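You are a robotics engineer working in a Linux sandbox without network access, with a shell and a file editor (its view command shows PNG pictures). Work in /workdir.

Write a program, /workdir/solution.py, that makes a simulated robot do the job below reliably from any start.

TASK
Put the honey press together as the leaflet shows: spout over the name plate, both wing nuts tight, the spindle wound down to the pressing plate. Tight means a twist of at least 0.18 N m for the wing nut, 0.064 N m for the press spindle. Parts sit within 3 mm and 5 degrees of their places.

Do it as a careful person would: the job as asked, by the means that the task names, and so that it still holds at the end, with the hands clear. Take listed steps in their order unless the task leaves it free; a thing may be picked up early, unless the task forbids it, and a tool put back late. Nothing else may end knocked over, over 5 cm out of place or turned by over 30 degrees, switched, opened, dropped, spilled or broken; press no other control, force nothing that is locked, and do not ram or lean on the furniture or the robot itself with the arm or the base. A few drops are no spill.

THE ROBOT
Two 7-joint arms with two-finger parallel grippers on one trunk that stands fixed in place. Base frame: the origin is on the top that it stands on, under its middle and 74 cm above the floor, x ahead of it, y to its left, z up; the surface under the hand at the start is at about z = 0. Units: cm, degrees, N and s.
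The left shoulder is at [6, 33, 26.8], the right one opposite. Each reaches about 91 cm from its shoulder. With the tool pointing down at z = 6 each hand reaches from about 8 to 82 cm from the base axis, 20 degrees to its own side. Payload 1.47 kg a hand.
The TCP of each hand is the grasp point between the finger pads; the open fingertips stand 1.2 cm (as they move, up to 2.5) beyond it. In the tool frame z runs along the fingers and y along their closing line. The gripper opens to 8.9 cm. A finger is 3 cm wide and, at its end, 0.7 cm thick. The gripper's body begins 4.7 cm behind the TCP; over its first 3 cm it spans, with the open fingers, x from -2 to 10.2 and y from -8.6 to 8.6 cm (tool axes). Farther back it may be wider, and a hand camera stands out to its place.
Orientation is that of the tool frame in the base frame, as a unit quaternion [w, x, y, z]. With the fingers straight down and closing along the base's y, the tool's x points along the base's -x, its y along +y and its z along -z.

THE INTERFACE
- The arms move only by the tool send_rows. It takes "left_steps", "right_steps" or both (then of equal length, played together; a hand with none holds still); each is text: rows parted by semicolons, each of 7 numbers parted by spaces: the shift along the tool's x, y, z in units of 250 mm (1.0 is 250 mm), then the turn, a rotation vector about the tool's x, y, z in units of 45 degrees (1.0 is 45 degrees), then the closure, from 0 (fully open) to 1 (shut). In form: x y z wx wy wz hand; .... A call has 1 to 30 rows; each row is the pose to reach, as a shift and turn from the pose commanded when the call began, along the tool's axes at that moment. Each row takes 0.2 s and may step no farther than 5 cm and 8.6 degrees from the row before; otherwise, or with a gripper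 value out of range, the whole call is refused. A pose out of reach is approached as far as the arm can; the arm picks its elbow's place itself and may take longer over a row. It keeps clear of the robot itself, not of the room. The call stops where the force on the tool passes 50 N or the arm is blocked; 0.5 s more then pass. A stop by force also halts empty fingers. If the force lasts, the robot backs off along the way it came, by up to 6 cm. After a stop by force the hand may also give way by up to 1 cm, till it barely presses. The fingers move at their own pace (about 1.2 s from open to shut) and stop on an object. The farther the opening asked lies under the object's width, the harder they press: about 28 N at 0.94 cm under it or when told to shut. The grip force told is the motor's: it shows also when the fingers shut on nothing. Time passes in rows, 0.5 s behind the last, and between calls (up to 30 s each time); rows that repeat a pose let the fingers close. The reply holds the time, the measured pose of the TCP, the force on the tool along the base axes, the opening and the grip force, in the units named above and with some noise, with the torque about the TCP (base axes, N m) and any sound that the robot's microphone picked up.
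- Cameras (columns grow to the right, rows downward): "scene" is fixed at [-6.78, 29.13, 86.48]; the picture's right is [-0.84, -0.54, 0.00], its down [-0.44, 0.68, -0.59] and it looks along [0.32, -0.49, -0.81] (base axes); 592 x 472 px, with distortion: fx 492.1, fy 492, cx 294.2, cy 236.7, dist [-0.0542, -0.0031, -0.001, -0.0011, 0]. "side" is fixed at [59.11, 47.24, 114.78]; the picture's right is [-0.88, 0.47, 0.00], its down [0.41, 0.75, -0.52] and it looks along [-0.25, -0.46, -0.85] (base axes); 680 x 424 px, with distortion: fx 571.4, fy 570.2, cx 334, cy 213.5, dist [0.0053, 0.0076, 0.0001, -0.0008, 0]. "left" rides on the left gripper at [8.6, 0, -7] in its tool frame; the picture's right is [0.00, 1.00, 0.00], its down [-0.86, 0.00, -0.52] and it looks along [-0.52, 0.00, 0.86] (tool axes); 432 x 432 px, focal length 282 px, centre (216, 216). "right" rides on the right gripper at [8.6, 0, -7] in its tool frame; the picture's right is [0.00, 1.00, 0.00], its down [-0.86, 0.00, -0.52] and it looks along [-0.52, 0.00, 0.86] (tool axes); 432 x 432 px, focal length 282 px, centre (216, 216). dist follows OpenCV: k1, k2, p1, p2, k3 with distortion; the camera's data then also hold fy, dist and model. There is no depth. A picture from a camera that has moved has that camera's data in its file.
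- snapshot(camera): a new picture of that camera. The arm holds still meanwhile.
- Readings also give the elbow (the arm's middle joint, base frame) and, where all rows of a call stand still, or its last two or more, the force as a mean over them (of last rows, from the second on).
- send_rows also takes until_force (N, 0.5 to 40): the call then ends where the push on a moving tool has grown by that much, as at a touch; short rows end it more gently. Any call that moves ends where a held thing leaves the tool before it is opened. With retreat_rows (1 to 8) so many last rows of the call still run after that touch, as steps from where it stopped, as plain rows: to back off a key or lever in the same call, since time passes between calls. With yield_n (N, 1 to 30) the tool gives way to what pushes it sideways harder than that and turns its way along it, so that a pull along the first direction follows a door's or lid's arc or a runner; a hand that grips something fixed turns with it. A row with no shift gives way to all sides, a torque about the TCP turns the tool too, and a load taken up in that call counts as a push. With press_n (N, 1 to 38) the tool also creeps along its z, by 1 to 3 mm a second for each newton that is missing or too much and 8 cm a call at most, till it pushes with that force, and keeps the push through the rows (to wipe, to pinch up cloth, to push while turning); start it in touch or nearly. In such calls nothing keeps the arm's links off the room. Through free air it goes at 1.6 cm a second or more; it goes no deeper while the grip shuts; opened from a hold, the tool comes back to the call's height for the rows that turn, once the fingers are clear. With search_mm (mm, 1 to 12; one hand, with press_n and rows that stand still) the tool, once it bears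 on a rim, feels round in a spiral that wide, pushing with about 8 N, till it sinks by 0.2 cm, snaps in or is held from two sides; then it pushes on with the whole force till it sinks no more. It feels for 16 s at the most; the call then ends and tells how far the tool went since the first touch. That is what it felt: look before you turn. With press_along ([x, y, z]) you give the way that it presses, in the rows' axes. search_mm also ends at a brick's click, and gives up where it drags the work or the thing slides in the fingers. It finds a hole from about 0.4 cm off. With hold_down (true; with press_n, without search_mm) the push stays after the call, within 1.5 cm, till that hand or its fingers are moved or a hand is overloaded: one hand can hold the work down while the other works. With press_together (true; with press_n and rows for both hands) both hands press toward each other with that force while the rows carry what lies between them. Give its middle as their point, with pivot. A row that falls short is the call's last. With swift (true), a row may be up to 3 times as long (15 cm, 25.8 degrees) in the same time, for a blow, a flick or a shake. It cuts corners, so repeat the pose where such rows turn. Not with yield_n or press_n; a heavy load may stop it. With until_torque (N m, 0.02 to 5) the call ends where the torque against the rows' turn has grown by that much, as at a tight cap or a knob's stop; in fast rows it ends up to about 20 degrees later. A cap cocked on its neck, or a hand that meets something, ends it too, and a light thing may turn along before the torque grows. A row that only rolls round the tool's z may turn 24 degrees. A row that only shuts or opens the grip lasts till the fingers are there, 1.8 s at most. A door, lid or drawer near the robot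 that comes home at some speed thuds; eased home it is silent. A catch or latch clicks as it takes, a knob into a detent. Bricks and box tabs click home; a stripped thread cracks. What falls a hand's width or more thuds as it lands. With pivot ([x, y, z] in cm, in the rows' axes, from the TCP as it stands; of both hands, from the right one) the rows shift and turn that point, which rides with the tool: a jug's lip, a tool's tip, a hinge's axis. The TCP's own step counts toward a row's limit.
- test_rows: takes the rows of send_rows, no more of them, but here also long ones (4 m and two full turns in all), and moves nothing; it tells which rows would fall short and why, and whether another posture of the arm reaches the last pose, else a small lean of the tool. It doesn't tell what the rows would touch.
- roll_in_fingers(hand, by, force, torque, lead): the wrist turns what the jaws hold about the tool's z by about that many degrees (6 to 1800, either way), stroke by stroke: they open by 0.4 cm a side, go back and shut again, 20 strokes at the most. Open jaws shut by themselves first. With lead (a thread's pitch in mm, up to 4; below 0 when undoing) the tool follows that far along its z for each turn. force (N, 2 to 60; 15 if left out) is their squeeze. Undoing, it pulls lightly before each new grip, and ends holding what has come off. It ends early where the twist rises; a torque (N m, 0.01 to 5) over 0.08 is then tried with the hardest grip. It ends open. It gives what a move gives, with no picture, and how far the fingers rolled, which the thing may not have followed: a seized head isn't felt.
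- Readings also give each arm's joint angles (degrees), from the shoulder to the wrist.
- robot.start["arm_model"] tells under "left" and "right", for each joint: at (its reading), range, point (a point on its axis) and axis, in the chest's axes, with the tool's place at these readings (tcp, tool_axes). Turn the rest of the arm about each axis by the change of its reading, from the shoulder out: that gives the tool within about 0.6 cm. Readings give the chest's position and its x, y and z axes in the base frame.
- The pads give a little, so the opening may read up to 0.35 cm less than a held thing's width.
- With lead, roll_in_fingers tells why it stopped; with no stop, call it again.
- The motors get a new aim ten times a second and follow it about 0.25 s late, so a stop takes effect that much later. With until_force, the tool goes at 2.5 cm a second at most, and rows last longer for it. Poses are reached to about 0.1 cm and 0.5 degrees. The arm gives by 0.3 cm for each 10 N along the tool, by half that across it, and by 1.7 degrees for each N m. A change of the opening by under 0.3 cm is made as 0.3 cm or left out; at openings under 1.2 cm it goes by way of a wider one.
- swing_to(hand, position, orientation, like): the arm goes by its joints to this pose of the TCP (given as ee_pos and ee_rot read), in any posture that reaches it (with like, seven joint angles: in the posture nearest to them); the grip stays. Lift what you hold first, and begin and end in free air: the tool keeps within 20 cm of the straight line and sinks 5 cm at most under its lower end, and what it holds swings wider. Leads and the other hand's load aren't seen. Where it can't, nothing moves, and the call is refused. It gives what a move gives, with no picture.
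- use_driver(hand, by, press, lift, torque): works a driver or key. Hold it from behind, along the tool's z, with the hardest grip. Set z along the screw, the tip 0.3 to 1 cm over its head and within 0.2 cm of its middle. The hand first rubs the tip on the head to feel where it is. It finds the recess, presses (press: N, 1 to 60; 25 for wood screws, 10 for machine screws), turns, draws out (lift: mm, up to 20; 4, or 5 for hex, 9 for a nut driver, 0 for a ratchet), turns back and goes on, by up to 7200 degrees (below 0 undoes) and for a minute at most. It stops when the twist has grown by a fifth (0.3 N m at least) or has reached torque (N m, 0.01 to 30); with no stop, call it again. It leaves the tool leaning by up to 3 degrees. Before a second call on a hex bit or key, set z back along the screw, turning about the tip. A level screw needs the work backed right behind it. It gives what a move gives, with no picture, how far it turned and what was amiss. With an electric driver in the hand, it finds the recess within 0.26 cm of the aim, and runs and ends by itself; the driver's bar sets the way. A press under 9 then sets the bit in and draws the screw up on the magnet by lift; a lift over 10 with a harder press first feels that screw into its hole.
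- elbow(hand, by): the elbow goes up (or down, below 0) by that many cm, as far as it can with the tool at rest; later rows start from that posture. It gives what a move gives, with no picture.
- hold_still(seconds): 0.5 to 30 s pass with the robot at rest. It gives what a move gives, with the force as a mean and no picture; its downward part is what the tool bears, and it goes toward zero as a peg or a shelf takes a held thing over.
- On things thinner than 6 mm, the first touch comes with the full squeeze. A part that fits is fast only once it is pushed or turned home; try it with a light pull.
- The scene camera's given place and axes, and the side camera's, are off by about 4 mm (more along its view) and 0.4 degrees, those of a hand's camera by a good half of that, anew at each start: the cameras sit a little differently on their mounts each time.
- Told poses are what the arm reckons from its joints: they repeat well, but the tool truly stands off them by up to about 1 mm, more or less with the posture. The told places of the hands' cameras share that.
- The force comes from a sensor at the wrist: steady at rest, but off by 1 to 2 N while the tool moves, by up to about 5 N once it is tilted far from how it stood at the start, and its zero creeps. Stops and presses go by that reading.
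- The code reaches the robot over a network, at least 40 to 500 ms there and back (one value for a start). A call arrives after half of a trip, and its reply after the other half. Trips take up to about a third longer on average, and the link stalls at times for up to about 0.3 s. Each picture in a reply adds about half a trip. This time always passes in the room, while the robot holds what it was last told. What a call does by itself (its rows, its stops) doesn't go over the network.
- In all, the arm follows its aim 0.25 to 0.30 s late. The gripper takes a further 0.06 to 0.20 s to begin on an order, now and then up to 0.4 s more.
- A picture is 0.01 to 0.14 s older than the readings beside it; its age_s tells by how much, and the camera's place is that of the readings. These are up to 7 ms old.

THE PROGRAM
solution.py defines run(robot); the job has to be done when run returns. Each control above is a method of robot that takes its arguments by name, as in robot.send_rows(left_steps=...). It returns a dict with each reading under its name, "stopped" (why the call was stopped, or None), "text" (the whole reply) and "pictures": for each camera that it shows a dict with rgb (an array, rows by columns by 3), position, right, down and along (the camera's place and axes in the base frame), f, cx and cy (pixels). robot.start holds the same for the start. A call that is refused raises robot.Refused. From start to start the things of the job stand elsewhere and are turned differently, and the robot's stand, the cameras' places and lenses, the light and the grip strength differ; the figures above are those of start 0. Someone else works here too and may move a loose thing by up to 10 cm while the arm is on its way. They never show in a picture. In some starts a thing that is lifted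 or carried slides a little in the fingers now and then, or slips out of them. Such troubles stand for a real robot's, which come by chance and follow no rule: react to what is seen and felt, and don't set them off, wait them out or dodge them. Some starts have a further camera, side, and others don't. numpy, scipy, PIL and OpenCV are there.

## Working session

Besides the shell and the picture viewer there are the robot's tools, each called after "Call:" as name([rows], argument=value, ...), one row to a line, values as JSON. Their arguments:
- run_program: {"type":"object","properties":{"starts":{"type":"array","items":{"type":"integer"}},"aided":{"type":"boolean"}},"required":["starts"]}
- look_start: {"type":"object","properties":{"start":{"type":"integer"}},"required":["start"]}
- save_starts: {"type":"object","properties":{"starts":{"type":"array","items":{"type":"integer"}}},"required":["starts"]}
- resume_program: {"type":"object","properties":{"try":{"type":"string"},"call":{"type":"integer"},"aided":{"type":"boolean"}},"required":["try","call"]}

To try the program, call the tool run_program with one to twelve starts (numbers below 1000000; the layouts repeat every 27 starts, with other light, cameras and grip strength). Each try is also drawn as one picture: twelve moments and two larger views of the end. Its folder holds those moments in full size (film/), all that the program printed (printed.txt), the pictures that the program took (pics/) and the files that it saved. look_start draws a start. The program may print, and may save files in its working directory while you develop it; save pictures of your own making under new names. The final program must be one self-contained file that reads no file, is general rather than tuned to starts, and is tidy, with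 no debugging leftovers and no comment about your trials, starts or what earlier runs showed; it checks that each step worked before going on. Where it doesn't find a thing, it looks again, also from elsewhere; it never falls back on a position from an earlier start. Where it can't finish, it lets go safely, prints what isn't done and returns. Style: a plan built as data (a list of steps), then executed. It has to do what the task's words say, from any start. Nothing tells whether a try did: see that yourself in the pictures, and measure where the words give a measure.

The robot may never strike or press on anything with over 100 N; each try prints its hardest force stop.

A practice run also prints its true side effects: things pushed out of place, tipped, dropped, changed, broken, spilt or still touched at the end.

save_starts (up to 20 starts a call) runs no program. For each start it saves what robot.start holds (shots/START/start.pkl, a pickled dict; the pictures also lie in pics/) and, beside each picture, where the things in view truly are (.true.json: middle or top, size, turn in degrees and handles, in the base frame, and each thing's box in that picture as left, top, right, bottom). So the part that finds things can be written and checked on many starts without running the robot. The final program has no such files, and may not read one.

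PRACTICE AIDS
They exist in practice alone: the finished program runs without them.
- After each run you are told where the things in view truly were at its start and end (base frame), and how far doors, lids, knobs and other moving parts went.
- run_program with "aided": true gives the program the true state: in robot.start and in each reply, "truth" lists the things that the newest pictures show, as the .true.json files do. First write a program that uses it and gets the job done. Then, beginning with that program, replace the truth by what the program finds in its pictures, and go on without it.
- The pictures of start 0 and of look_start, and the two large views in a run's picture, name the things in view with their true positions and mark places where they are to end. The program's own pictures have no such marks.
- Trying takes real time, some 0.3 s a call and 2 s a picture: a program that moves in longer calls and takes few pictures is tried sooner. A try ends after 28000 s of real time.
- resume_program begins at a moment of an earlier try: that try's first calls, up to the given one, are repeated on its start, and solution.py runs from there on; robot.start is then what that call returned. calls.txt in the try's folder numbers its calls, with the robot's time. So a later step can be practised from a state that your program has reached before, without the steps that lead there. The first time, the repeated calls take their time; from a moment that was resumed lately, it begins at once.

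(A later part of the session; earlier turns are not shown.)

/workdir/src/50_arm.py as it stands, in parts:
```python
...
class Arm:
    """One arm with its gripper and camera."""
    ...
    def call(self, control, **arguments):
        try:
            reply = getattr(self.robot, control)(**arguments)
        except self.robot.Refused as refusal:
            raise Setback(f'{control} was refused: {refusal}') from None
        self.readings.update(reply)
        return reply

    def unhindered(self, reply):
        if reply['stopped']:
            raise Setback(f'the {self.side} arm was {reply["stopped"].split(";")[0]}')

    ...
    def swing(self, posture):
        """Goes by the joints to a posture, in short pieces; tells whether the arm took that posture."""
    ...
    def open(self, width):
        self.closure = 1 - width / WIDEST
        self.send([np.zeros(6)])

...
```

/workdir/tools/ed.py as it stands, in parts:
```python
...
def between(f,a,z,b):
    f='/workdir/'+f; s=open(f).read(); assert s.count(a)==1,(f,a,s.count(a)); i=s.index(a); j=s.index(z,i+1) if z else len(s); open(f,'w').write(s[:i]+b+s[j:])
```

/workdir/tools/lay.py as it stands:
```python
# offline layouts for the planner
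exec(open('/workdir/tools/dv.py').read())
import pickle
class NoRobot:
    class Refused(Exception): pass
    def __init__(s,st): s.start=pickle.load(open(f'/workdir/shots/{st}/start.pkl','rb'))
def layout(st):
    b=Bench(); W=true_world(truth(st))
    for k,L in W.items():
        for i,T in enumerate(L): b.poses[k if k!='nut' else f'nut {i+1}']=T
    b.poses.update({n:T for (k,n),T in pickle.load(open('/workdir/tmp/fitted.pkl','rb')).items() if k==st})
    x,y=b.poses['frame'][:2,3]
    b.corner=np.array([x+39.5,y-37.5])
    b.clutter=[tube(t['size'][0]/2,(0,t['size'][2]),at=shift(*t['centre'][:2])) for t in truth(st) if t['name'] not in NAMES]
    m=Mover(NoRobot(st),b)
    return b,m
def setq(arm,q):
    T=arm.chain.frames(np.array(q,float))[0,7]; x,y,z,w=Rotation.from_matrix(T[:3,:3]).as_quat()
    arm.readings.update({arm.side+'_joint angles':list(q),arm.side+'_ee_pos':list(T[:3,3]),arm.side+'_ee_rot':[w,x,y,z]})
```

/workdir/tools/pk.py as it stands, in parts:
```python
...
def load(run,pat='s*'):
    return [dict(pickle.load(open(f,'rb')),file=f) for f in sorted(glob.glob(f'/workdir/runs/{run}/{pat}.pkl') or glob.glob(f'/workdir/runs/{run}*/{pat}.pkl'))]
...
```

```bash
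cd /workdir && grep -B4 -E '^ *#840 ' runs/024_start22/log.txt | cut -c1-220; grep -B4 -E '^ *#172 ' runs/025_start118/log.txt | cut -c1-220; grep -B4 -E '^ *#193 ' runs/021_start10/log.txt | cut -c1-220;  grep -B3 -E '^ *#678 ' runs/024_start20/log.txt | cut -c1-220; grep -B3 -E '^ *#(260|365) ' runs/020_start11/log.txt | cut -c1-220; grep -c '\[-8.0, -50.0' runs/031*/log.txt; grep -n "def log\|dq" dev/aid.py
```

```text
    errand pan 160 seat left tilt 15 w0.4 q [-24. -56.  54. 138.  57.  82.  99.]
>> run_errand ['pan']
>>> take ['pan']
>>>>> calibrate []
  #840 t1486 swing_to r  p[24.84, -30.27, 61.48] F[0.2, -0.1, 0.6] T[0.03, 0.09, 0.0] w8.84 g0 dq 30.8   q[22.8, -47.6, 3.9, 94.4, -16.5, 108.2, 18.4]
    errand pan 160 seat left tilt 0 w0.4 q [ 65. -13.  12. 128.   3.  65.  45.]
>> run_errand ['pan']
>>> take ['pan']
>>>>> calibrate []
  #172 t316 swing_to r  p[24.86, -30.29, 61.46] F[-0.5, 0.8, -0.9] T[-0.12, -0.12, -0.05] w8.88 g0 dq 24.4   q[16.4, -47.9, 4.9, 94.6, -13.4, 107.0, 15.1]
    errand pan 160 seat left tilt 0 w0.4 q [ 65. -13.  12. 128.   3.  65.  45.]
>> run_errand ['pan']
>>> take ['pan']
>>>>> calibrate []
  #193 t269 swing_to r  p[24.91, -30.24, 61.47] F[0.0, -0.4, -0.3] T[0.04, -0.06, 0.02] w8.88 g0 dq 30.6   q[22.6, -47.4, 4.1, 94.3, -16.7, 108.2, 18.6]
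>> run_errand ['nut 2']
>>> take ['nut 2']
  #677 t1144 send_rows l  p[39.08, 38.89, 47.74] F[-0.3, 0.7, 0.0] T[-0.08, -0.04, 0.01] w5.15 g0    
  #678 t1146 swing_to r  p[33.66, 1.5, 53.17] F[1.0, 0.2, -0.2] T[-0.01, 0.08, -0.06] w5.44 g0 dq 25.0   q[-34.1, -37.3, 63.3, 80.8, 6.9, 93.4, 95.9]
    in hand nut 1 [ 33.37 -39.79  21.3 ] h102.9 l91.3 r17 sups [0.58 0.58 0.58 0.58 0.37 0.57 0.59 0.59 0.59 0.4  0.58] n113 d [-0.03  0.14  0.17 -2.95  1.92 -0.72] err[-0.06 -0.04 -0.01] dh-0.1
>> put_down []
  #259 t393 swing_to r  p[34.46, -32.76, 26.63] F[0.1, -0.3, 0.0] T[0.02, -0.03, -0.04] w4.00 g28 dq 1.4   q[-100.2, -44.2, 82.1, 110.5, 17.6, 117.7, 68.3]
  #260 t396 swing_to r  p[32.34, -34.54, 24.7] F[-0.2, -0.6, -0.5] T[0.05, 0.01, -0.03] w0.00 g14 dq 24.8 STOP stopped (right hand): the held thing left the tool; the commanded pose is n heard: thud q[-75.2, -49.0, 53.9,
--
    in hand nut 1 [ 29.23 -33.98  21.35] h47.9 l90.6 r-19 sups [0.65 0.65 0.64 0.65 0.63 0.65 0.65 0.64 0.65 0.63 0.65] n109 d [ 0.01  0.17  0.01 -0.38 -1.34  1.67] err[ 0.06 -0.    0.05] dh-1.1
>> put_down []
  #364 t568 swing_to r  p[36.96, -32.56, 26.34] F[-0.3, 0.1, -0.2] T[-0.03, -0.04, 0.01] w4.00 g28 dq 2.4   q[-77.3, -48.6, 63.1, 123.7, 23.8, 97.3, 60.4]
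  #365 t570 swing_to r  p[31.12, -35.39, 23.88] F[-0.8, -0.5, 0.2] T[0.03, -0.1, 0.0] w0.00 g14 dq 32.0 STOP stopped (right hand): the held thing left the tool; the commanded pose is n heard: thud q[-75.2, -56.2, 62.3, 1
runs/031_start25/log.txt:0
runs/031_start26/log.txt:0
6:def log(*a):
26:                      ('dq %.1f' % np.abs(np.array(kw['like']) - r[side + '_joint angles']).max()) if 'like' in kw else '', ('STOP ' + str(r['stopped'])[:75]) if r['stopped'] else '', ' | '.join(l for l in odd if l != r['stopped']), ('q%s' % r[side + '_joint angles']) if odd or fn == 'swing_to' else '')
```

```bash
cd /workdir && cp -r src bak/src7 && python3 - <<'EOF'
exec(open('tools/ed.py').read())
between('src/50_arm.py', '    def swing(self, posture):', '    def open(self, width):', '''    def swing(self, posture):
        """Goes by the joints to a posture; tells whether the arm took that posture.

        It goes in pieces so short that the tool keeps near a straight line and that neither the elbow
        nor the wrist sinks much more than the tool, for else the robot picks another posture.
        """
        start = self.joints
        frames = self.chain.frames(np.linspace(start, posture, 21))
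        path, heights = frames[:, 7, :3, 3], frames[:, [3, 5], 2, 3]
        chord = np.linspace(path[0], path[-1], 21)
        reply = None
        if np.linalg.norm(path - chord, axis=1).max() < 14 and path[:, 2].min() > chord[:, 2].min() - 3 \\
                and np.max(heights[0] - heights) < 4.5 + max(0, path[0, 2] - path[-1, 2]) \\
                and np.all(np.abs(posture - start) < [90, 90, 90, 90, 150, 150, 150]):
            x, y, z, w = Rotation.from_matrix(frames[-1, 7, :3, :3]).as_quat()
            with contextlib.suppress(Setback):
                reply = self.call('swing_to', hand=self.side, position=path[-1].tolist(),
                                  orientation=[w, x, y, z], like=posture.tolist())
        if reply is None:
            return np.abs(posture - start).max() > 6 and self.swing((start + posture) / 2) and self.swing(posture)
        self.aim = self.tool
        self.unhindered(reply)
        return np.abs(self.joints - posture).max() < 12

''')
EOF
cat tools/ed.py; sed -n '/def swing/,/def open/p' src/50_arm.py | tail -8
cat tools/slips.py; for p in 021 024 025; do python3 tools/slips.py $p; done | cut -c1-230
```

```text
def sub(f,a,b):
    f='/workdir/'+f; s=open(f).read(); assert s.count(a)==1,(f,a,s.count(a)); open(f,'w').write(s.replace(a,b))
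def between(f,a,z,b):
    f='/workdir/'+f; s=open(f).read(); assert s.count(a)==1,(f,a,s.count(a)); i=s.index(a); j=s.index(z,i+1) if z else len(s); open(f,'w').write(s[:i]+b+s[j:])
                                  orientation=[w, x, y, z], like=posture.tolist())
        if reply is None:
            return np.abs(posture - start).max() > 6 and self.swing((start + posture) / 2) and self.swing(posture)
        self.aim = self.tool
        self.unhindered(reply)
        return np.abs(self.joints - posture).max() < 12

    def open(self, width):
# carries per run: (duration, how it ended) from the call log
import re,glob,sys
for f in sorted(sum((glob.glob(f'/workdir/runs/{p}*/log.txt') for p in sys.argv[1:]),[])):
    out=[];t0=None;name='?';prev=None
    for l in open(f):
        m=re.search(r"> (take|wind) \['(.*?)'",l)
        if m: name=m[2][:3] if m[1]=='take' else None
        m=re.match(r'  #(\d+) t(\d+) (\w+) (\w) .*?p\[(.*?)\].* w([\d.]+) g(\d+)',l)
        if not m or not name: continue
        n,t,z,w,g=int(m[1]),int(m[2]),float(m[5].split(',')[2]),float(m[6]),int(m[7])
        if t0 is None:
            if g>15 and w>.1 and 'left the tool' not in l and not prev: t0=t;z0=z;side=m[4];k=0
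            prev=g>5
        elif m[4]==side:
            k+=1
            if 'left the tool' in l or (w<.05 and g>5): out.append(f'[{name} SLIP t{t-t0} c{k} dz{z-z0:.0f} #{n}]'); t0=None; prev=True
            elif g<5: out.append(f'{name}{t-t0}'); t0=None; prev=False
    print(f.split('/')[-2],' '.join(out))
021_start10 pan27 bas24 pla26 bar22 nut10 nut25 nut11 nut11 nut11 nut10 nut10 nut11 nut11 nut8 nut11 nut12 nut8 nut26 nut4
021_start13 nut18 pan25 bas27 [pla SLIP t3 c2 dz10 #270] pla30 bar22 nut9 [nut SLIP t2 c2 dz2 #487] nut12 nut28 nut11 nut10 nut10 nut8 nut11 nut12 nut10 nut12 nut9 nut8 nut11 nut22 nut8
021_start14 pan28 bas27 pla31 [bar SLIP t3 c2 dz12 #297] bar4
021_start15 pan29 bas27 pla28 bar26 nut10 nut29 nut13 nut11 nut11 nut11 nut11 nut10 nut9 nut11 nut10 nut12 nut13 nut28 nut10 nut18 nut10 nut11 nut28 nut11 nut12 nut12 nut10 nut9 nut12 nut11 nut8 nut11 nut11 nut12 nut10 nut23 spi29
021_start17 pan28 bas31 pla28 bar27 [nut SLIP t5 c3 dz3 #350] nut31 nut8 nut13 nut13 nut8 nut30 nut11 nut11 nut13 nut12 nut12 nut12 nut9 nut33 nut10 nut12 nut29 nut13 nut10 nut9 nut12 nut12 nut9 nut11 nut14 nut12 nut8 nut10 nut35 
021_start18 pan35 [bas SLIP t4 c2 dz11 #187] bas35 pla34 bar33 nut11 nut8 nut11 nut8 nut9 nut12 nut8 nut12 nut11 nut11 nut34 nut15 nut9 nut12 nut13 nut13 nut11 nut10 nut9 nut10 nut12 nut13 nut12 nut29 nut12 nut32 nut10 nut13 nut11
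021_start19 pan30 bas34 pla34 bar28 nut33 nut11 nut12 nut12 nut11 nut12 nut13 nut12 nut14 nut8 nut10 nut10 nut10 nut26 nut13 nut28 nut17 nut11 nut12 nut9 nut11 nut12 nut11 nut10 nut12 nut12 nut11 nut30 spi36 spi13 spi9 spi8 spi8 s
021_start3 pan42 pan39 bas35 pla48 bar29 nut20 nut34 nut14 nut12 nut14 nut34 nut10 nut13 nut10 nut13 nut12 nut13 nut13 nut38 nut12 nut33 nut11 nut13 nut11 nut9 nut13 nut14 nut36 nut14 nut10 nut12 nut13 nut11 nut33 spi35 spi15 spi1
021_start4 pan28 bas24 pla29 bar26 nut10 nut29 nut8 nut12 nut11 nut8 nut11 nut11 nut11 nut11 nut9 nut11 nut10 nut11 nut24 nut12 nut10 nut25 nut9 nut9 nut11 nut8 nut9 nut8 nut11 nut10 nut11 nut11 nut11 nut11 nut24 spi10 spi87 spi27
021_start5 [pan SLIP t4 c2 dz20 #128] [pan SLIP t3 c2 dz9 #192] pan31 bas29 pla29 bar28 nut5 nut29 nut13 nut12 nut10 nut12 nut11 nut11 nut12 nut10 nut12 nut11 nut8 nut32 nut14 nut13 nut33 nut12 nut12 nut11 nut9 nut12 nut13 nut9 nu
021_start7 pan31 bas24 pla29 bar24 nut12 nut27 nut12 nut11 nut8 nut12 nut11 nut12 nut10 nut11 nut11 nut11 nut10 nut31 nut26 nut7 nut11 nut11 nut10 nut11 nut11 nut10 nut11 nut11 nut10 nut9 nut10 nut27 spi10 spi29 spi10 spi8 spi8 sp
021_start9 pan28 bas28 pla27 bar24 nut11 [nut SLIP t3 c2 dz10 #371] nut10 nut11 nut30 nut13 nut12 nut12 nut12 nut11 nut8 nut10 nut27 nut10 nut12 nut10 nut28 nut11 nut10
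024_start20 nut11 pan33 bas26 [pla SLIP t3 c2 dz11 #271] pla27 bar25 nut15 nut26 nut14 nut12 nut12 nut14 nut13 nut11 nut11 nut13 nut12 nut8 nut9 nut32 nut13 nut29 nut8 nut12 nut13 nut10 nut11 nut11 nut11 nut11 nut9 nut12 nut11 nut
024_start21 pan31 bas29 pla32 bar27 nut12 nut13 nut33 nut12 nut10 nut12 nut13 nut11 nut9 nut12 nut12 nut12 nut12 nut11 nut12 nut31 nut11 nut32 nut12 nut11 nut11 nut12 nut10 nut9 nut11 nut9 nut9 nut8 nut9 nut25 spi5 spi30 spi13 spi
024_start22 nut12 pan23 pan22 pan24 pan23 pan24 pan23 pan23 pan32 bas28 pla37 bar28 nut11 nut29 nut10 nut28 nut12 nut10 nut9 nut12 nut12 nut9 nut12 nut12 nut12 nut11 nut29 nut10 nut19 nut31 nut13 nut12 nut9 nut12 nut10 nut11 nut10
024_start23 pan25 bas10 bas29 pla27 [bar SLIP t8 c4 dz21 #382] bar11 [bar SLIP t4 c3 dz3 #477] bar10 bar25 nut17 nut27 nut8 nut10 nut11 nut11 nut10 nut11 nut8 nut12 nut11 nut11 nut11 nut9 nut25 nut12 nut29 nut11 nut12 nut11 nut13 
024_start24 pan28 bas10 bas26 pla28 bar24 nut11 nut28 nut12 nut27 nut11 nut12 nut10 nut11 nut11 nut11 nut9 nut11 nut11 nut12 nut16 nut11 nut25 nut8 nut11 nut12 nut10 nut12 nut11 nut11 nut10 nut12 nut10 nut10 nut11 nut26 spi28 spi1
024_start25 nut9 pan25 bas26 pla26 pla25 pla23 pla23 pla22 bar22 nut11 nut24 nut10 nut10 nut12 nut9 nut8 nut8 nut10 nut10 nut23 nut11 nut10 nut9 nut15 nut10 nut27 nut8 nut12 nut12 nut11 nut11 nut12 nut22 nut13 nut12 nut8 nut12 nut
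024_start26 nut20 pan29 bas27 pla26 bar24 nut25 nut12 nut12 nut12 nut13 nut11 nut12 nut13 nut10 nut10 nut11 nut9 nut28 nut11 nut28 nut12 nut8 nut10 nut10 nut12 nut11 nut10 nut11 nut11 nut11 nut10 nut26 spi27 spi11 spi8 spi9 spi9 s
024_start54 nut12 pan33 bas29 pla29 bar25 nut12 nut30 nut10 nut11 nut11 nut9 nut10 nut11 nut11 nut9 nut9 nut13 nut12 nut12 nut24 nut11 nut29 nut10 nut12 nut12 nut12 nut12 nut13 nut11 nut13 nut8 nut9 nut12 nut12 nut28 spi12 spi31 s
024_start56 nut11 nut10 pan28 bas9 bas26 pla28 bar26 nut27 nut12 nut10 nut11 nut11 nut11 nut11 nut11 nut11 nut12 nut8 nut12 nut29 nut27 nut12 nut12 nut11 nut10 nut11 nut11 nut11 nut10 nut12 nut12 nut10 nut33 spi31 spi10 spi8 spi8 
024_start60 nut11 pan29 bas32 pla27 bar25 nut11 nut31 nut9 nut12 nut10 nut11 nut8 nut11 nut13 nut12 nut12 nut13 nut8 nut10 nut29 nut36 nut9 nut12 nut11 nut13 nut12 nut11 nut12 nut11 nut12 nut10 nut8 nut11 nut26 spi56 [spi SLIP t2 
024_start66 [nut SLIP t4 c3 dz2 #102] nut17 pan30 pan30 bas28 [pla SLIP t4 c2 dz21 #414] pla32 bar27 nut12 nut13 nut30 nut9 nut11 nut9 nut11 nut9 nut12 nut12 nut11 nut12 nut11 nut13 nut12 nut29 [nut SLIP t3 c2 dz2 #863] nut27 nut1
024_start70 pan25 bas27 pla26 bar22 nut10 nut10 nut27 nut9 nut9 nut10 nut12 nut10 nut11 nut12 nut10 nut10 nut11 nut10 nut12 nut23 nut10 nut24 nut8 nut11 nut11 nut8 nut11 nut10 nut8 nut11 nut8 nut11 nut8 nut9 nut24 spi10 spi31 spi1
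025_start111 nut11 pan33 bas9 bas28 [pla SLIP t8 c5 dz22 #370] pla28 [bar SLIP t3 c2 dz16 #489] [bar SLIP t3 c2 dz16 #554] bar25 nut11 nut31 nut9 nut8 nut11 nut11 nut11 nut8 nut11 nut9 nut11 nut12 nut12 nut11 nut28 nut31 nut8 nut1
025_start112 nut13 pan32 bas29 pla31 pla28 pla29 pla28 pla30 pla28 [pla SLIP t4 c2 dz13 #570] bar82 nut11 nut36 nut10 nut13 nut15 nut11 nut12 nut13 nut12 nut9 nut13 nut13 nut12 nut12 nut38 nut10 nut33 nut13 nut9 nut10 nut12 nut11 
025_start113 nut12 pan28 bas26 pla27 bar24 nut28 nut12 nut8 nut10 nut8 nut11 nut11 nut12 nut8 nut12 nut13 nut13 nut31 nut12 nut26 nut8 nut11 nut10 nut9 nut8 nut11 nut11 nut9 nut8 nut9 nut11 nut12 nut27 spi9 spi30 spi11 spi8 spi8 s
025_start114 nut12 pan32 bas31 pla29 bar29 nut12 nut33 nut10 nut12 nut8 nut8 nut12 nut12 nut10 nut11 nut12 nut9 nut10 nut10 nut27 nut32 nut10 nut12 nut9 nut11 nut10 nut12 nut11 nut12 nut12 nut12 nut11 nut8 nut34 spi77 spi13 spi8 s
025_start115 pan37 bas10 bas38 bas28 pla31 bar26 nut13 nut29 nut13 nut10 nut13 nut12 nut12 nut9 nut11 nut11 nut12 nut13 nut13 nut29 nut32 nut8 nut11 nut13 nut12 nut10 nut12 nut12 nut12 nut12 nut9 nut12 nut9 nut28 [spi SLIP t4 c3 d
025_start117 nut12 pan26 bas28 pla30 bar25 nut11 nut31 nut9 nut11 nut11 nut11 nut11 nut11 nut12 nut9 nut11 nut11 nut12 nut12 nut28 nut28 nut9 nut10 nut11 nut10 nut11 nut11 nut11 nut10 nut12 nut12 nut12 nut12 nut27 spi13 spi33 spi1
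025_start118 pan31 bas25 pla36 bar24 nut11 nut10 nut28 nut13 nut11 nut11 nut12 nut11 nut12 nut11 nut10 nut11 nut11 nut10 nut29 nut11 nut10 nut24 nut7 nut11 nut12 nut10 nut10 nut11 nut11 nut11 nut8 nut10 nut10 nut12 nut23 spi28 spi
025_start121 nut11 nut21 pan28 bas29 pla30 bar24 nut11 nut30 nut14 nut12 nut8 nut8 nut10 nut11 nut11 nut11 nut11 nut12 nut11 nut27 nut13 nut28 nut7 nut10 nut11 nut11 nut11 nut12 nut11 nut12 nut12 nut8 nut11 nut12 nut27 spi29 spi11
025_start122 pan28 bas30 pla29 pla29 pla25 bar25 nut10 nut32 nut9 nut11 nut8 nut11 nut11 nut12 nut11 nut11 nut11 nut10 nut11 nut11 nut25 nut10 nut11 nut32 nut12 nut11 nut12 nut11 nut8 nut12 nut11 nut8 nut11 nut11 nut12 nut24 spi30
025_start126 nut13 pan37 bas28 pla32 bar29 nut29 nut13 nut12 nut11 nut9 nut12 nut11 nut12 nut11 nut12 nut9 nut12 nut32 nut11 nut31 nut9 nut9 nut12 nut12 nut11 nut12 nut12 nut9 nut11 nut12 nut11 nut12 nut28 spi69 spi12 spi9 spi8 sp
025_start127 nut13 pan29 bas30 pla27 bar25 nut25 nut11 nut9 nut9 nut11 nut12 nut10 nut10 nut11 nut11 nut8 nut12 nut11 nut24 nut25 nut9 nut11 nut9 nut11 nut9 nut12 nut8 nut12 nut9 nut11 nut11 nut9 nut23 spi26 spi11 spi8 spi8 spi8 s
025_start130 nut10 pan25 bas25 pla27 pla28 pla26 bar23 nut10 nut26 nut12 nut11 nut12 nut8 nut11 nut10 nut11 nut11 nut10 nut12 nut11 nut21 nut10 nut29 nut11 nut11 nut11 nut12 nut12 nut10 nut9 nut11 nut11 nut8 nut11 nut11 nut20 spi3
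```

```bash
cd /workdir && for p in 021 024 025; do python3 tools/slips.py $p; done | grep -o '^[0-9a-z_]*\|\[[^]]*\]' | tr '\n' ' ' | sed 's/ 02/\n02/g' | grep SLIP | cut -c1-200; echo; cat runs/026_start228/printed.txt | cut -c1-200 | head -30; cat runs/026_start216/printed.txt | cut -c1-200 | head -30
```

```text
021_start13 [pla SLIP t3 c2 dz10 #270] [nut SLIP t2 c2 dz2 #487]
021_start14 [bar SLIP t3 c2 dz12 #297]
021_start17 [nut SLIP t5 c3 dz3 #350]
021_start18 [bas SLIP t4 c2 dz11 #187] [spi SLIP t4 c2 dz10 #1361]
021_start5 [pan SLIP t4 c2 dz20 #128] [pan SLIP t3 c2 dz9 #192]
021_start9 [nut SLIP t3 c2 dz10 #371]
024_start20 [pla SLIP t3 c2 dz11 #271]
024_start23 [bar SLIP t8 c4 dz21 #382] [bar SLIP t4 c3 dz3 #477]
024_start60 [spi SLIP t2 c2 dz7 #896]
024_start66 [nut SLIP t4 c3 dz2 #102] [pla SLIP t4 c2 dz21 #414] [nut SLIP t3 c2 dz2 #863]
025_start111 [pla SLIP t8 c5 dz22 #370] [bar SLIP t3 c2 dz16 #489] [bar SLIP t3 c2 dz16 #554]
025_start112 [pla SLIP t4 c2 dz13 #570]
025_start115 [spi SLIP t4 c3 dz3 #895]

see that the second wing nut stays within reach: the right arm was stopped in row 2 (right hand): the held thing left the tool
start the second wing nut: there is no way to get the nut to its place
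start the second wing nut: there is no way to get the nut to its place
start the second wing nut: there is no way to get the nut to its place
start the second wing nut: there is no way to get the nut to its place
start the second wing nut: there is no way to get the nut to its place
start the second wing nut: there is no way to get the nut to its place
start the second wing nut: there is no way to get the nut to its place
start the second wing nut: there is no way to get the nut to its place
start the second wing nut: there is no way to get the nut to its place
start the second wing nut: there is no way to get the nut to its place
Not done: start the second wing nut; tighten the second wing nut; start the spindle in the bar; wind the spindle down to the plate; look the press over
put the cross bar on the posts: the right arm was stopped in row 10 (right hand): the held thing left the tool
put the cross bar on the posts: the right arm was stopped in row 5 (right hand): the held thing left the tool
start the spindle in the bar: the right arm was stopped in row 1 (right hand): the held thing left the tool
start the spindle in the bar: the right arm was stopped in row 7 (right hand): the held thing left the tool
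start the spindle in the bar: the spindle is no longer where it was
start the spindle in the bar: the spindle is no longer where it was
start the spindle in the bar: the spindle is no longer where it was
start the spindle in the bar: the spindle is no longer where it was
start the spindle in the bar: the spindle is no longer where it was
start the spindle in the bar: the spindle is no longer where it was
start the spindle in the bar: the spindle is no longer where it was
start the spindle in the bar: the spindle is no longer where it was
Not done: start the spindle in the bar; wind the spindle down to the plate; look the press over
```

View /workdir/runs/026_start228/film.png

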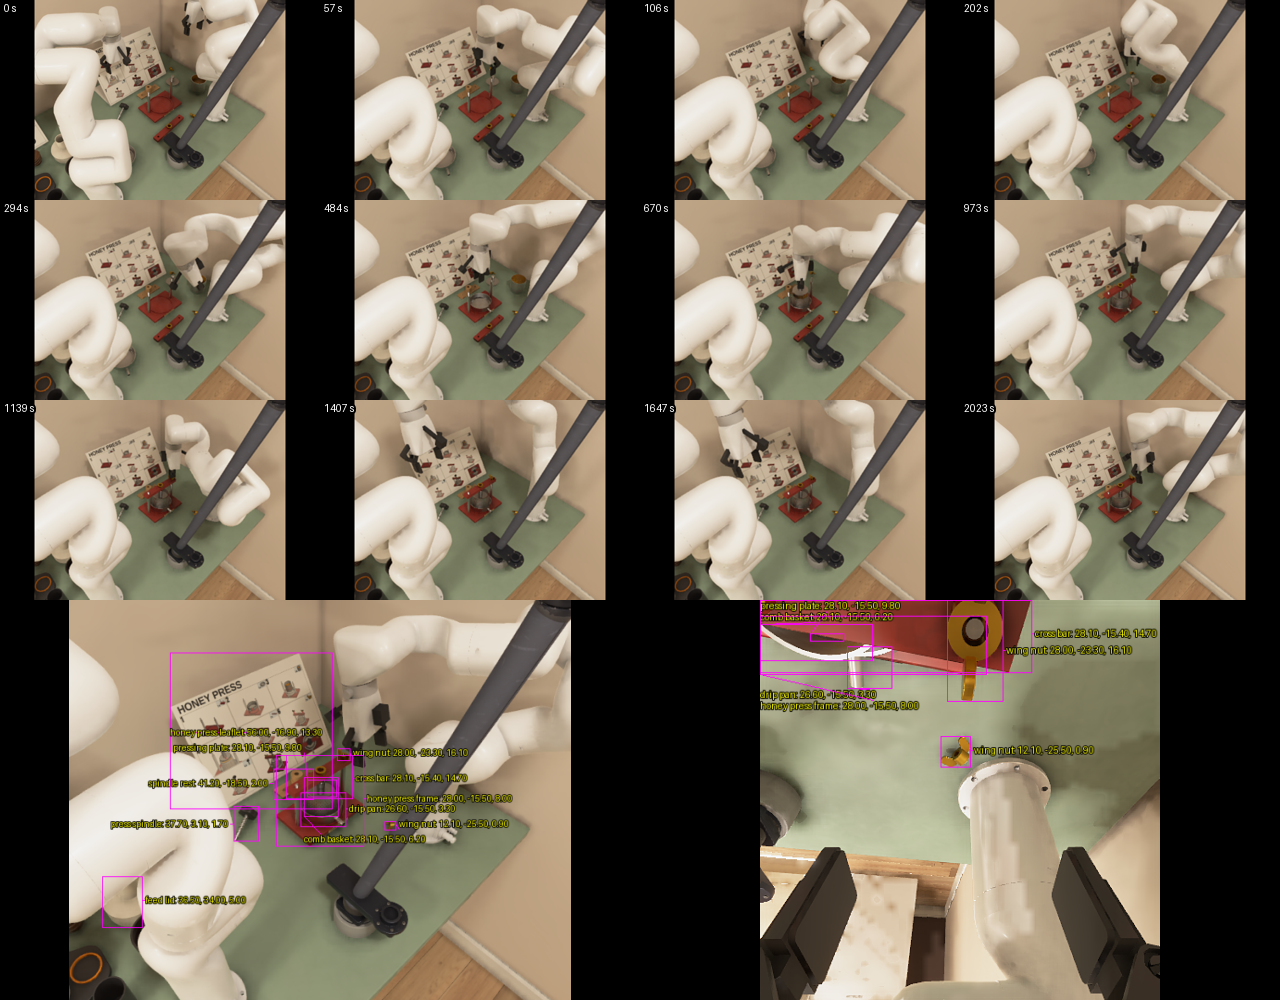

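```bash
cd /workdir && cat tools/dry.sh tools/fake.py | head -120; python3 - <<'EOF'
import json,glob
f=glob.glob('/workdir/shots/12/pics/*scene.true.json')+glob.glob('/workdir/shots/12/*scene.true.json')
d=json.load(open(f[0])); th = d if isinstance(d,list) else d.get('things',d)
for t in th: print(t['name'],t.get('centre'),t.get('yaw'),t.get('tilt'))
EOF
```

```text
#!/bin/bash
cd /workdir; export OMP_NUM_THREADS=1
L=("$@"); [ ${#L[@]} -eq 0 ] && L=($(seq 0 26))
A=(); B=(); for i in "${!L[@]}"; do if ((i%2)); then B+=(${L[$i]}); else A+=(${L[$i]}); fi; done
(QUIET=1 timeout 1500 python3 tools/fake.py "${A[@]}" > tmp/d1.txt 2>&1 & QUIET=1 timeout 1500 python3 tools/fake.py "${B[@]}" > tmp/d2.txt 2>&1; wait); sort -n tmp/d1.txt tmp/d2.txt | cut -c1-230
# kinematic dry run of the whole job on a layout (no vision, no contact)
exec(open('/workdir/tools/lay.py').read())
import time
class Fake:
    class Refused(Exception): pass
    def __init__(s,st):
        s.start=pickle.load(open(f'/workdir/shots/{st}/start.pkl','rb')); s.r={k:v for k,v in s.start.items() if k.startswith(('left_','right_'))}; s.n=0; s.job=None; s.worst=9; s.swings=0
    def arm(s,side): return s.job.mover.arms[side=='left']
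    def setq(s,side,q):
        T=s.arm(side).chain.frames(q)[0,7]; x,y,z,w=Rotation.from_matrix(T[:3,:3]).as_quat()
        s.r.update({side+'_joint angles':list(q),side+'_ee_pos':list(T[:3,3]),side+'_ee_rot':[w,x,y,z]})
    def reply(s): s.n+=1; return dict(s.r,stopped=None)
    def watch(s,side,q):
        a=s.arm(side); B=a.chain.body(q,s.r[side+'_gripper_width']); B=B[len(a.chain.spheres[0]):]
        g=room_gap(B[None,:,:3],B[:,3],s.true.solids()[1:3]+shape_of('leaflet',s.true.poses['leaflet'])+s.true.clutter)[0]
        if g<s.worst and s.n>6: s.worst=g; s.where=s.step+side[0]+str(s.n)
    def send_rows(s,**kw):
        side='left' if 'left_steps' in kw else 'right'; a=s.arm(side); q=a.joints[None]; T0=a.tool; prev=T0
        for row in kw[side+'_steps'].split(';'):
            v=np.array(row.split(),float); T=T0@nudge(np.r_[v[:3]*25,v[3:6]*45]); d,an=apart(prev,T); prev=T
            assert d<=5 and (an<=8.6 or (an<=24 and not v[:5].any())),(d,an)
            q,miss=a.chain.track(q,T[None],3); q=np.clip(q,*a.chain.limits); s.watch(side,q[0])
        s.setq(side,q[0]); w=WIDEST*(1-v[6]); s.r[side+'_gripper_width']=w if w>0.01 else s.width
        return s.reply()
    def swing_to(s,hand,like,**kw):
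        for q in np.linspace(s.arm(hand).joints,like,12): s.watch(hand,q)
        s.setq(hand,np.array(like)); s.swings+=1; return s.reply()
    def hold_still(s,**kw): return s.reply()
class V:
    def __init__(s,arm): s.arm=arm
Arm.picture=lambda s: V(s)
Scout.refit=lambda s,name,*a,**k: s.poses[name]
Scout.in_hand=lambda s,*a,**k: None
Scout.see_press=lambda s,*a,**k: dict(s.poses)
Scout.inspect=lambda s,name: s.close_views(name,NEAR[kind_of(name)])[1]
Job.review=lambda s: s.scout.close_views('plate',32)
def insert(s,arm,place,search):
    arm.move(place@inverse(arm.load))
    if SEATS[arm.held].thread: arm.orbit((arm.tool@arm.load)[:3,3],FIRST_TURN,0,5)
    return True
Job.insert=insert
def screw_down(s,name):
    arm,last=s.reach_round(name); T=s.poses[name]; arm.orbit(T[:3,3],wrap(heading(T)-last-90)+90,0); arm.roll(-180); T[2,3]=SEATS[name].thread.end; s.mover.rise(arm)
Job.screw_down=screw_down
_clasp=Job.clasp
def clasp(s,arm,name,grip):
    arm.robot.width=grip.width; arm.robot.out.append('%s%s%d'%(name[0]+name[-1],arm.side[0].upper(),180-lean(arm.tool))+('(w%.1f)'%grip.width if (name in SMALL and grip.width<3.9 and grip.width!=1.8 or name=='basket' and grip.width<1) else '')); _clasp(s,arm,name,grip)
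Job.clasp=clasp
def set_down(s,arm,goal):
    arm.move(goal@inverse(arm.load)); n=arm.held; T0=s.poses[n]; s.let_go(arm); T=s.poses[n]; arm.robot.out.append('>%.0f/%.0fcm/up%.0f'%(lean(T),apart(T0,T)[0],s.lift))
    if lean(T)<35: s.poses[n]=standing(*T[:2,3],0,heading(T))
    elif n[:3]=='nut' and abs(T[2,0])<.1: s.poses[n]=T@turn('z',18.5)
Job.set_down=set_down
_re=Job.run_errand
def run_errand(s,name,e):
    s.lift=e.stages[0][2,3]-s.poses[name][2,3] if e.stages else 0; s.mover.arms[0].robot.out.append('c%.0f+%.0f'%(e.cost,e.sequel)); _re(s,name,e)
Job.run_errand=run_errand
def dry(st,verbose=False):
    r=Fake(st); job=r.job=Job(r); r.true,_=layout(st); r.out=[]; t0=time.time(); r.step='prepare'
    for a in job.mover.arms: r.setq(a.side,a.joints); a.rest()
    try:
        for a in job.mover.arms: a.move(shift(z=max(0,38-a.tool[2,3]))@a.tool)
        arm=job.mover.arms[0]; n=0
        for x,y,az in STATIONS:
            with contextlib.suppress(NoRoom):
                job.mover.look(arm,(x,max(y,job.bench.corner[1]+15),0),{52:0,46:1},{24:0,12:.7},around(az)); n+=1
                job.bench.corner=r.true.corner.copy()
        job.poses['frame']=F=r.true.poses['frame']
        for az in (-90,0,90,180):
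            with contextlib.suppress(NoRoom): job.mover.look(arm,apply(F,np.array([0,0,4])),{30:0,35:1},{0:0,10:1},around(az)); n+=10
        r.out+=['views%d'%n]*(n<46); job.poses.update({k:v.copy() for k,v in r.true.poses.items()}); job.bench.clutter=r.true.clutter; job.scout.calibrated=set(job.mover.arms)
        for step in PLAN[1:]:
            r.step=step.title; t1=time.time(); r.out+=['|']*(step.parts==('pan',))
            getattr(job,step.action.__name__)(*step.parts)
            if verbose: print(step.title,'%.1fs'%(time.time()-t1),r.n,arm.joints)
    except Setback as e: r.out.append('FAIL %s: %s'%(r.step,e))
    print(st,'%.0fs calls %d swings %d gap %.1f(%s)'%(time.time()-t0,r.n,r.swings,r.worst,r.where[-12:]),' '.join(r.out),flush=True)
    return job
if __name__=='__main__':
    for st in map(int,sys.argv[1:]): dry(st,'QUIET' not in os.environ)
def why(job,name,grips):
    T=job.poses[name]; high=lifted(T,bulk(kind_of(name)),job.bench.travel_height()); print(name,T[:3,3],'lean %.0f roll %.0f axis %.0f'%(lean(T),np.degrees(np.arcsin(T[2,0])),heading(T@turn('y',-90))))
    for g in grips:
        op=(g.opening,g.width); tools=sampled([[high@g.at,T@g.at]],1)[0]; out=[]
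        for arm in job.mover.arms:
            room=job.mover.room(arm,op,[name]); gap=room.hand_gap(tools)
            if arm.side=='right':
                S={'table':room.solids[:1],'wall':room.solids[1:3],'clutter':job.bench.clutter,**{n:shape_of(n,P) for n,P in job.poses.items() if n!=name}}
                d={(n,w):room_gap(carried(tools,sp),sp[:,3],s).min() for n,s in S.items() for w,sp in (('body',room.body),('fing',room.fingers))}
                out.append('tilt %.0f w%.1f gap %.2f '%(180-lean(T@g.at),g.width,gap.min())+' '.join('%s/%s %.2f'%(*k,v) for k,v in d.items() if v<(.7 if k[1]=='body' else .08)))
            if gap.min()>=0:
                q,miss=arm.chain.track(arm.chain.random_postures(200),np.tile(T@g.at,(200,1,1)),30,1e-2); q=wrap(q); c=arm.chain.clearance(q,room); k=np.argmax(c-100*miss)
                out.append('%s ik %.1f n%d plan %d'%(arm.side[0],c[k]-100*miss[k],np.sum((c>0)&(miss<.1)),len(job.mover.plan(arm,[Route([high@g.at,T@g.at])],op,[name]))))
        print('  ',' | '.join(out))
drip pan [15.0, 18.3, 1.5] -110.0 0
comb basket [23.6, -40.9, 4.0] -68.0 0
pressing plate [38.0, -34.9, 2.4] -99.0 0
cross bar [14.3, -8.6, 1.2] -85.0 0
wing nut [47.1, -43.1, 0.9] -17.0 90
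wing nut [11.3, -23.4, 0.9] 24.0 90
press spindle [37.7, 3.1, 1.7] 117.0 75
honey press leaflet [56.0, -16.9, 13.3] -90.0 0
spindle rest [41.2, -18.5, 2.0] -90.0 0
honey press frame [28.0, -15.5, 8.0] -90.0 0
```

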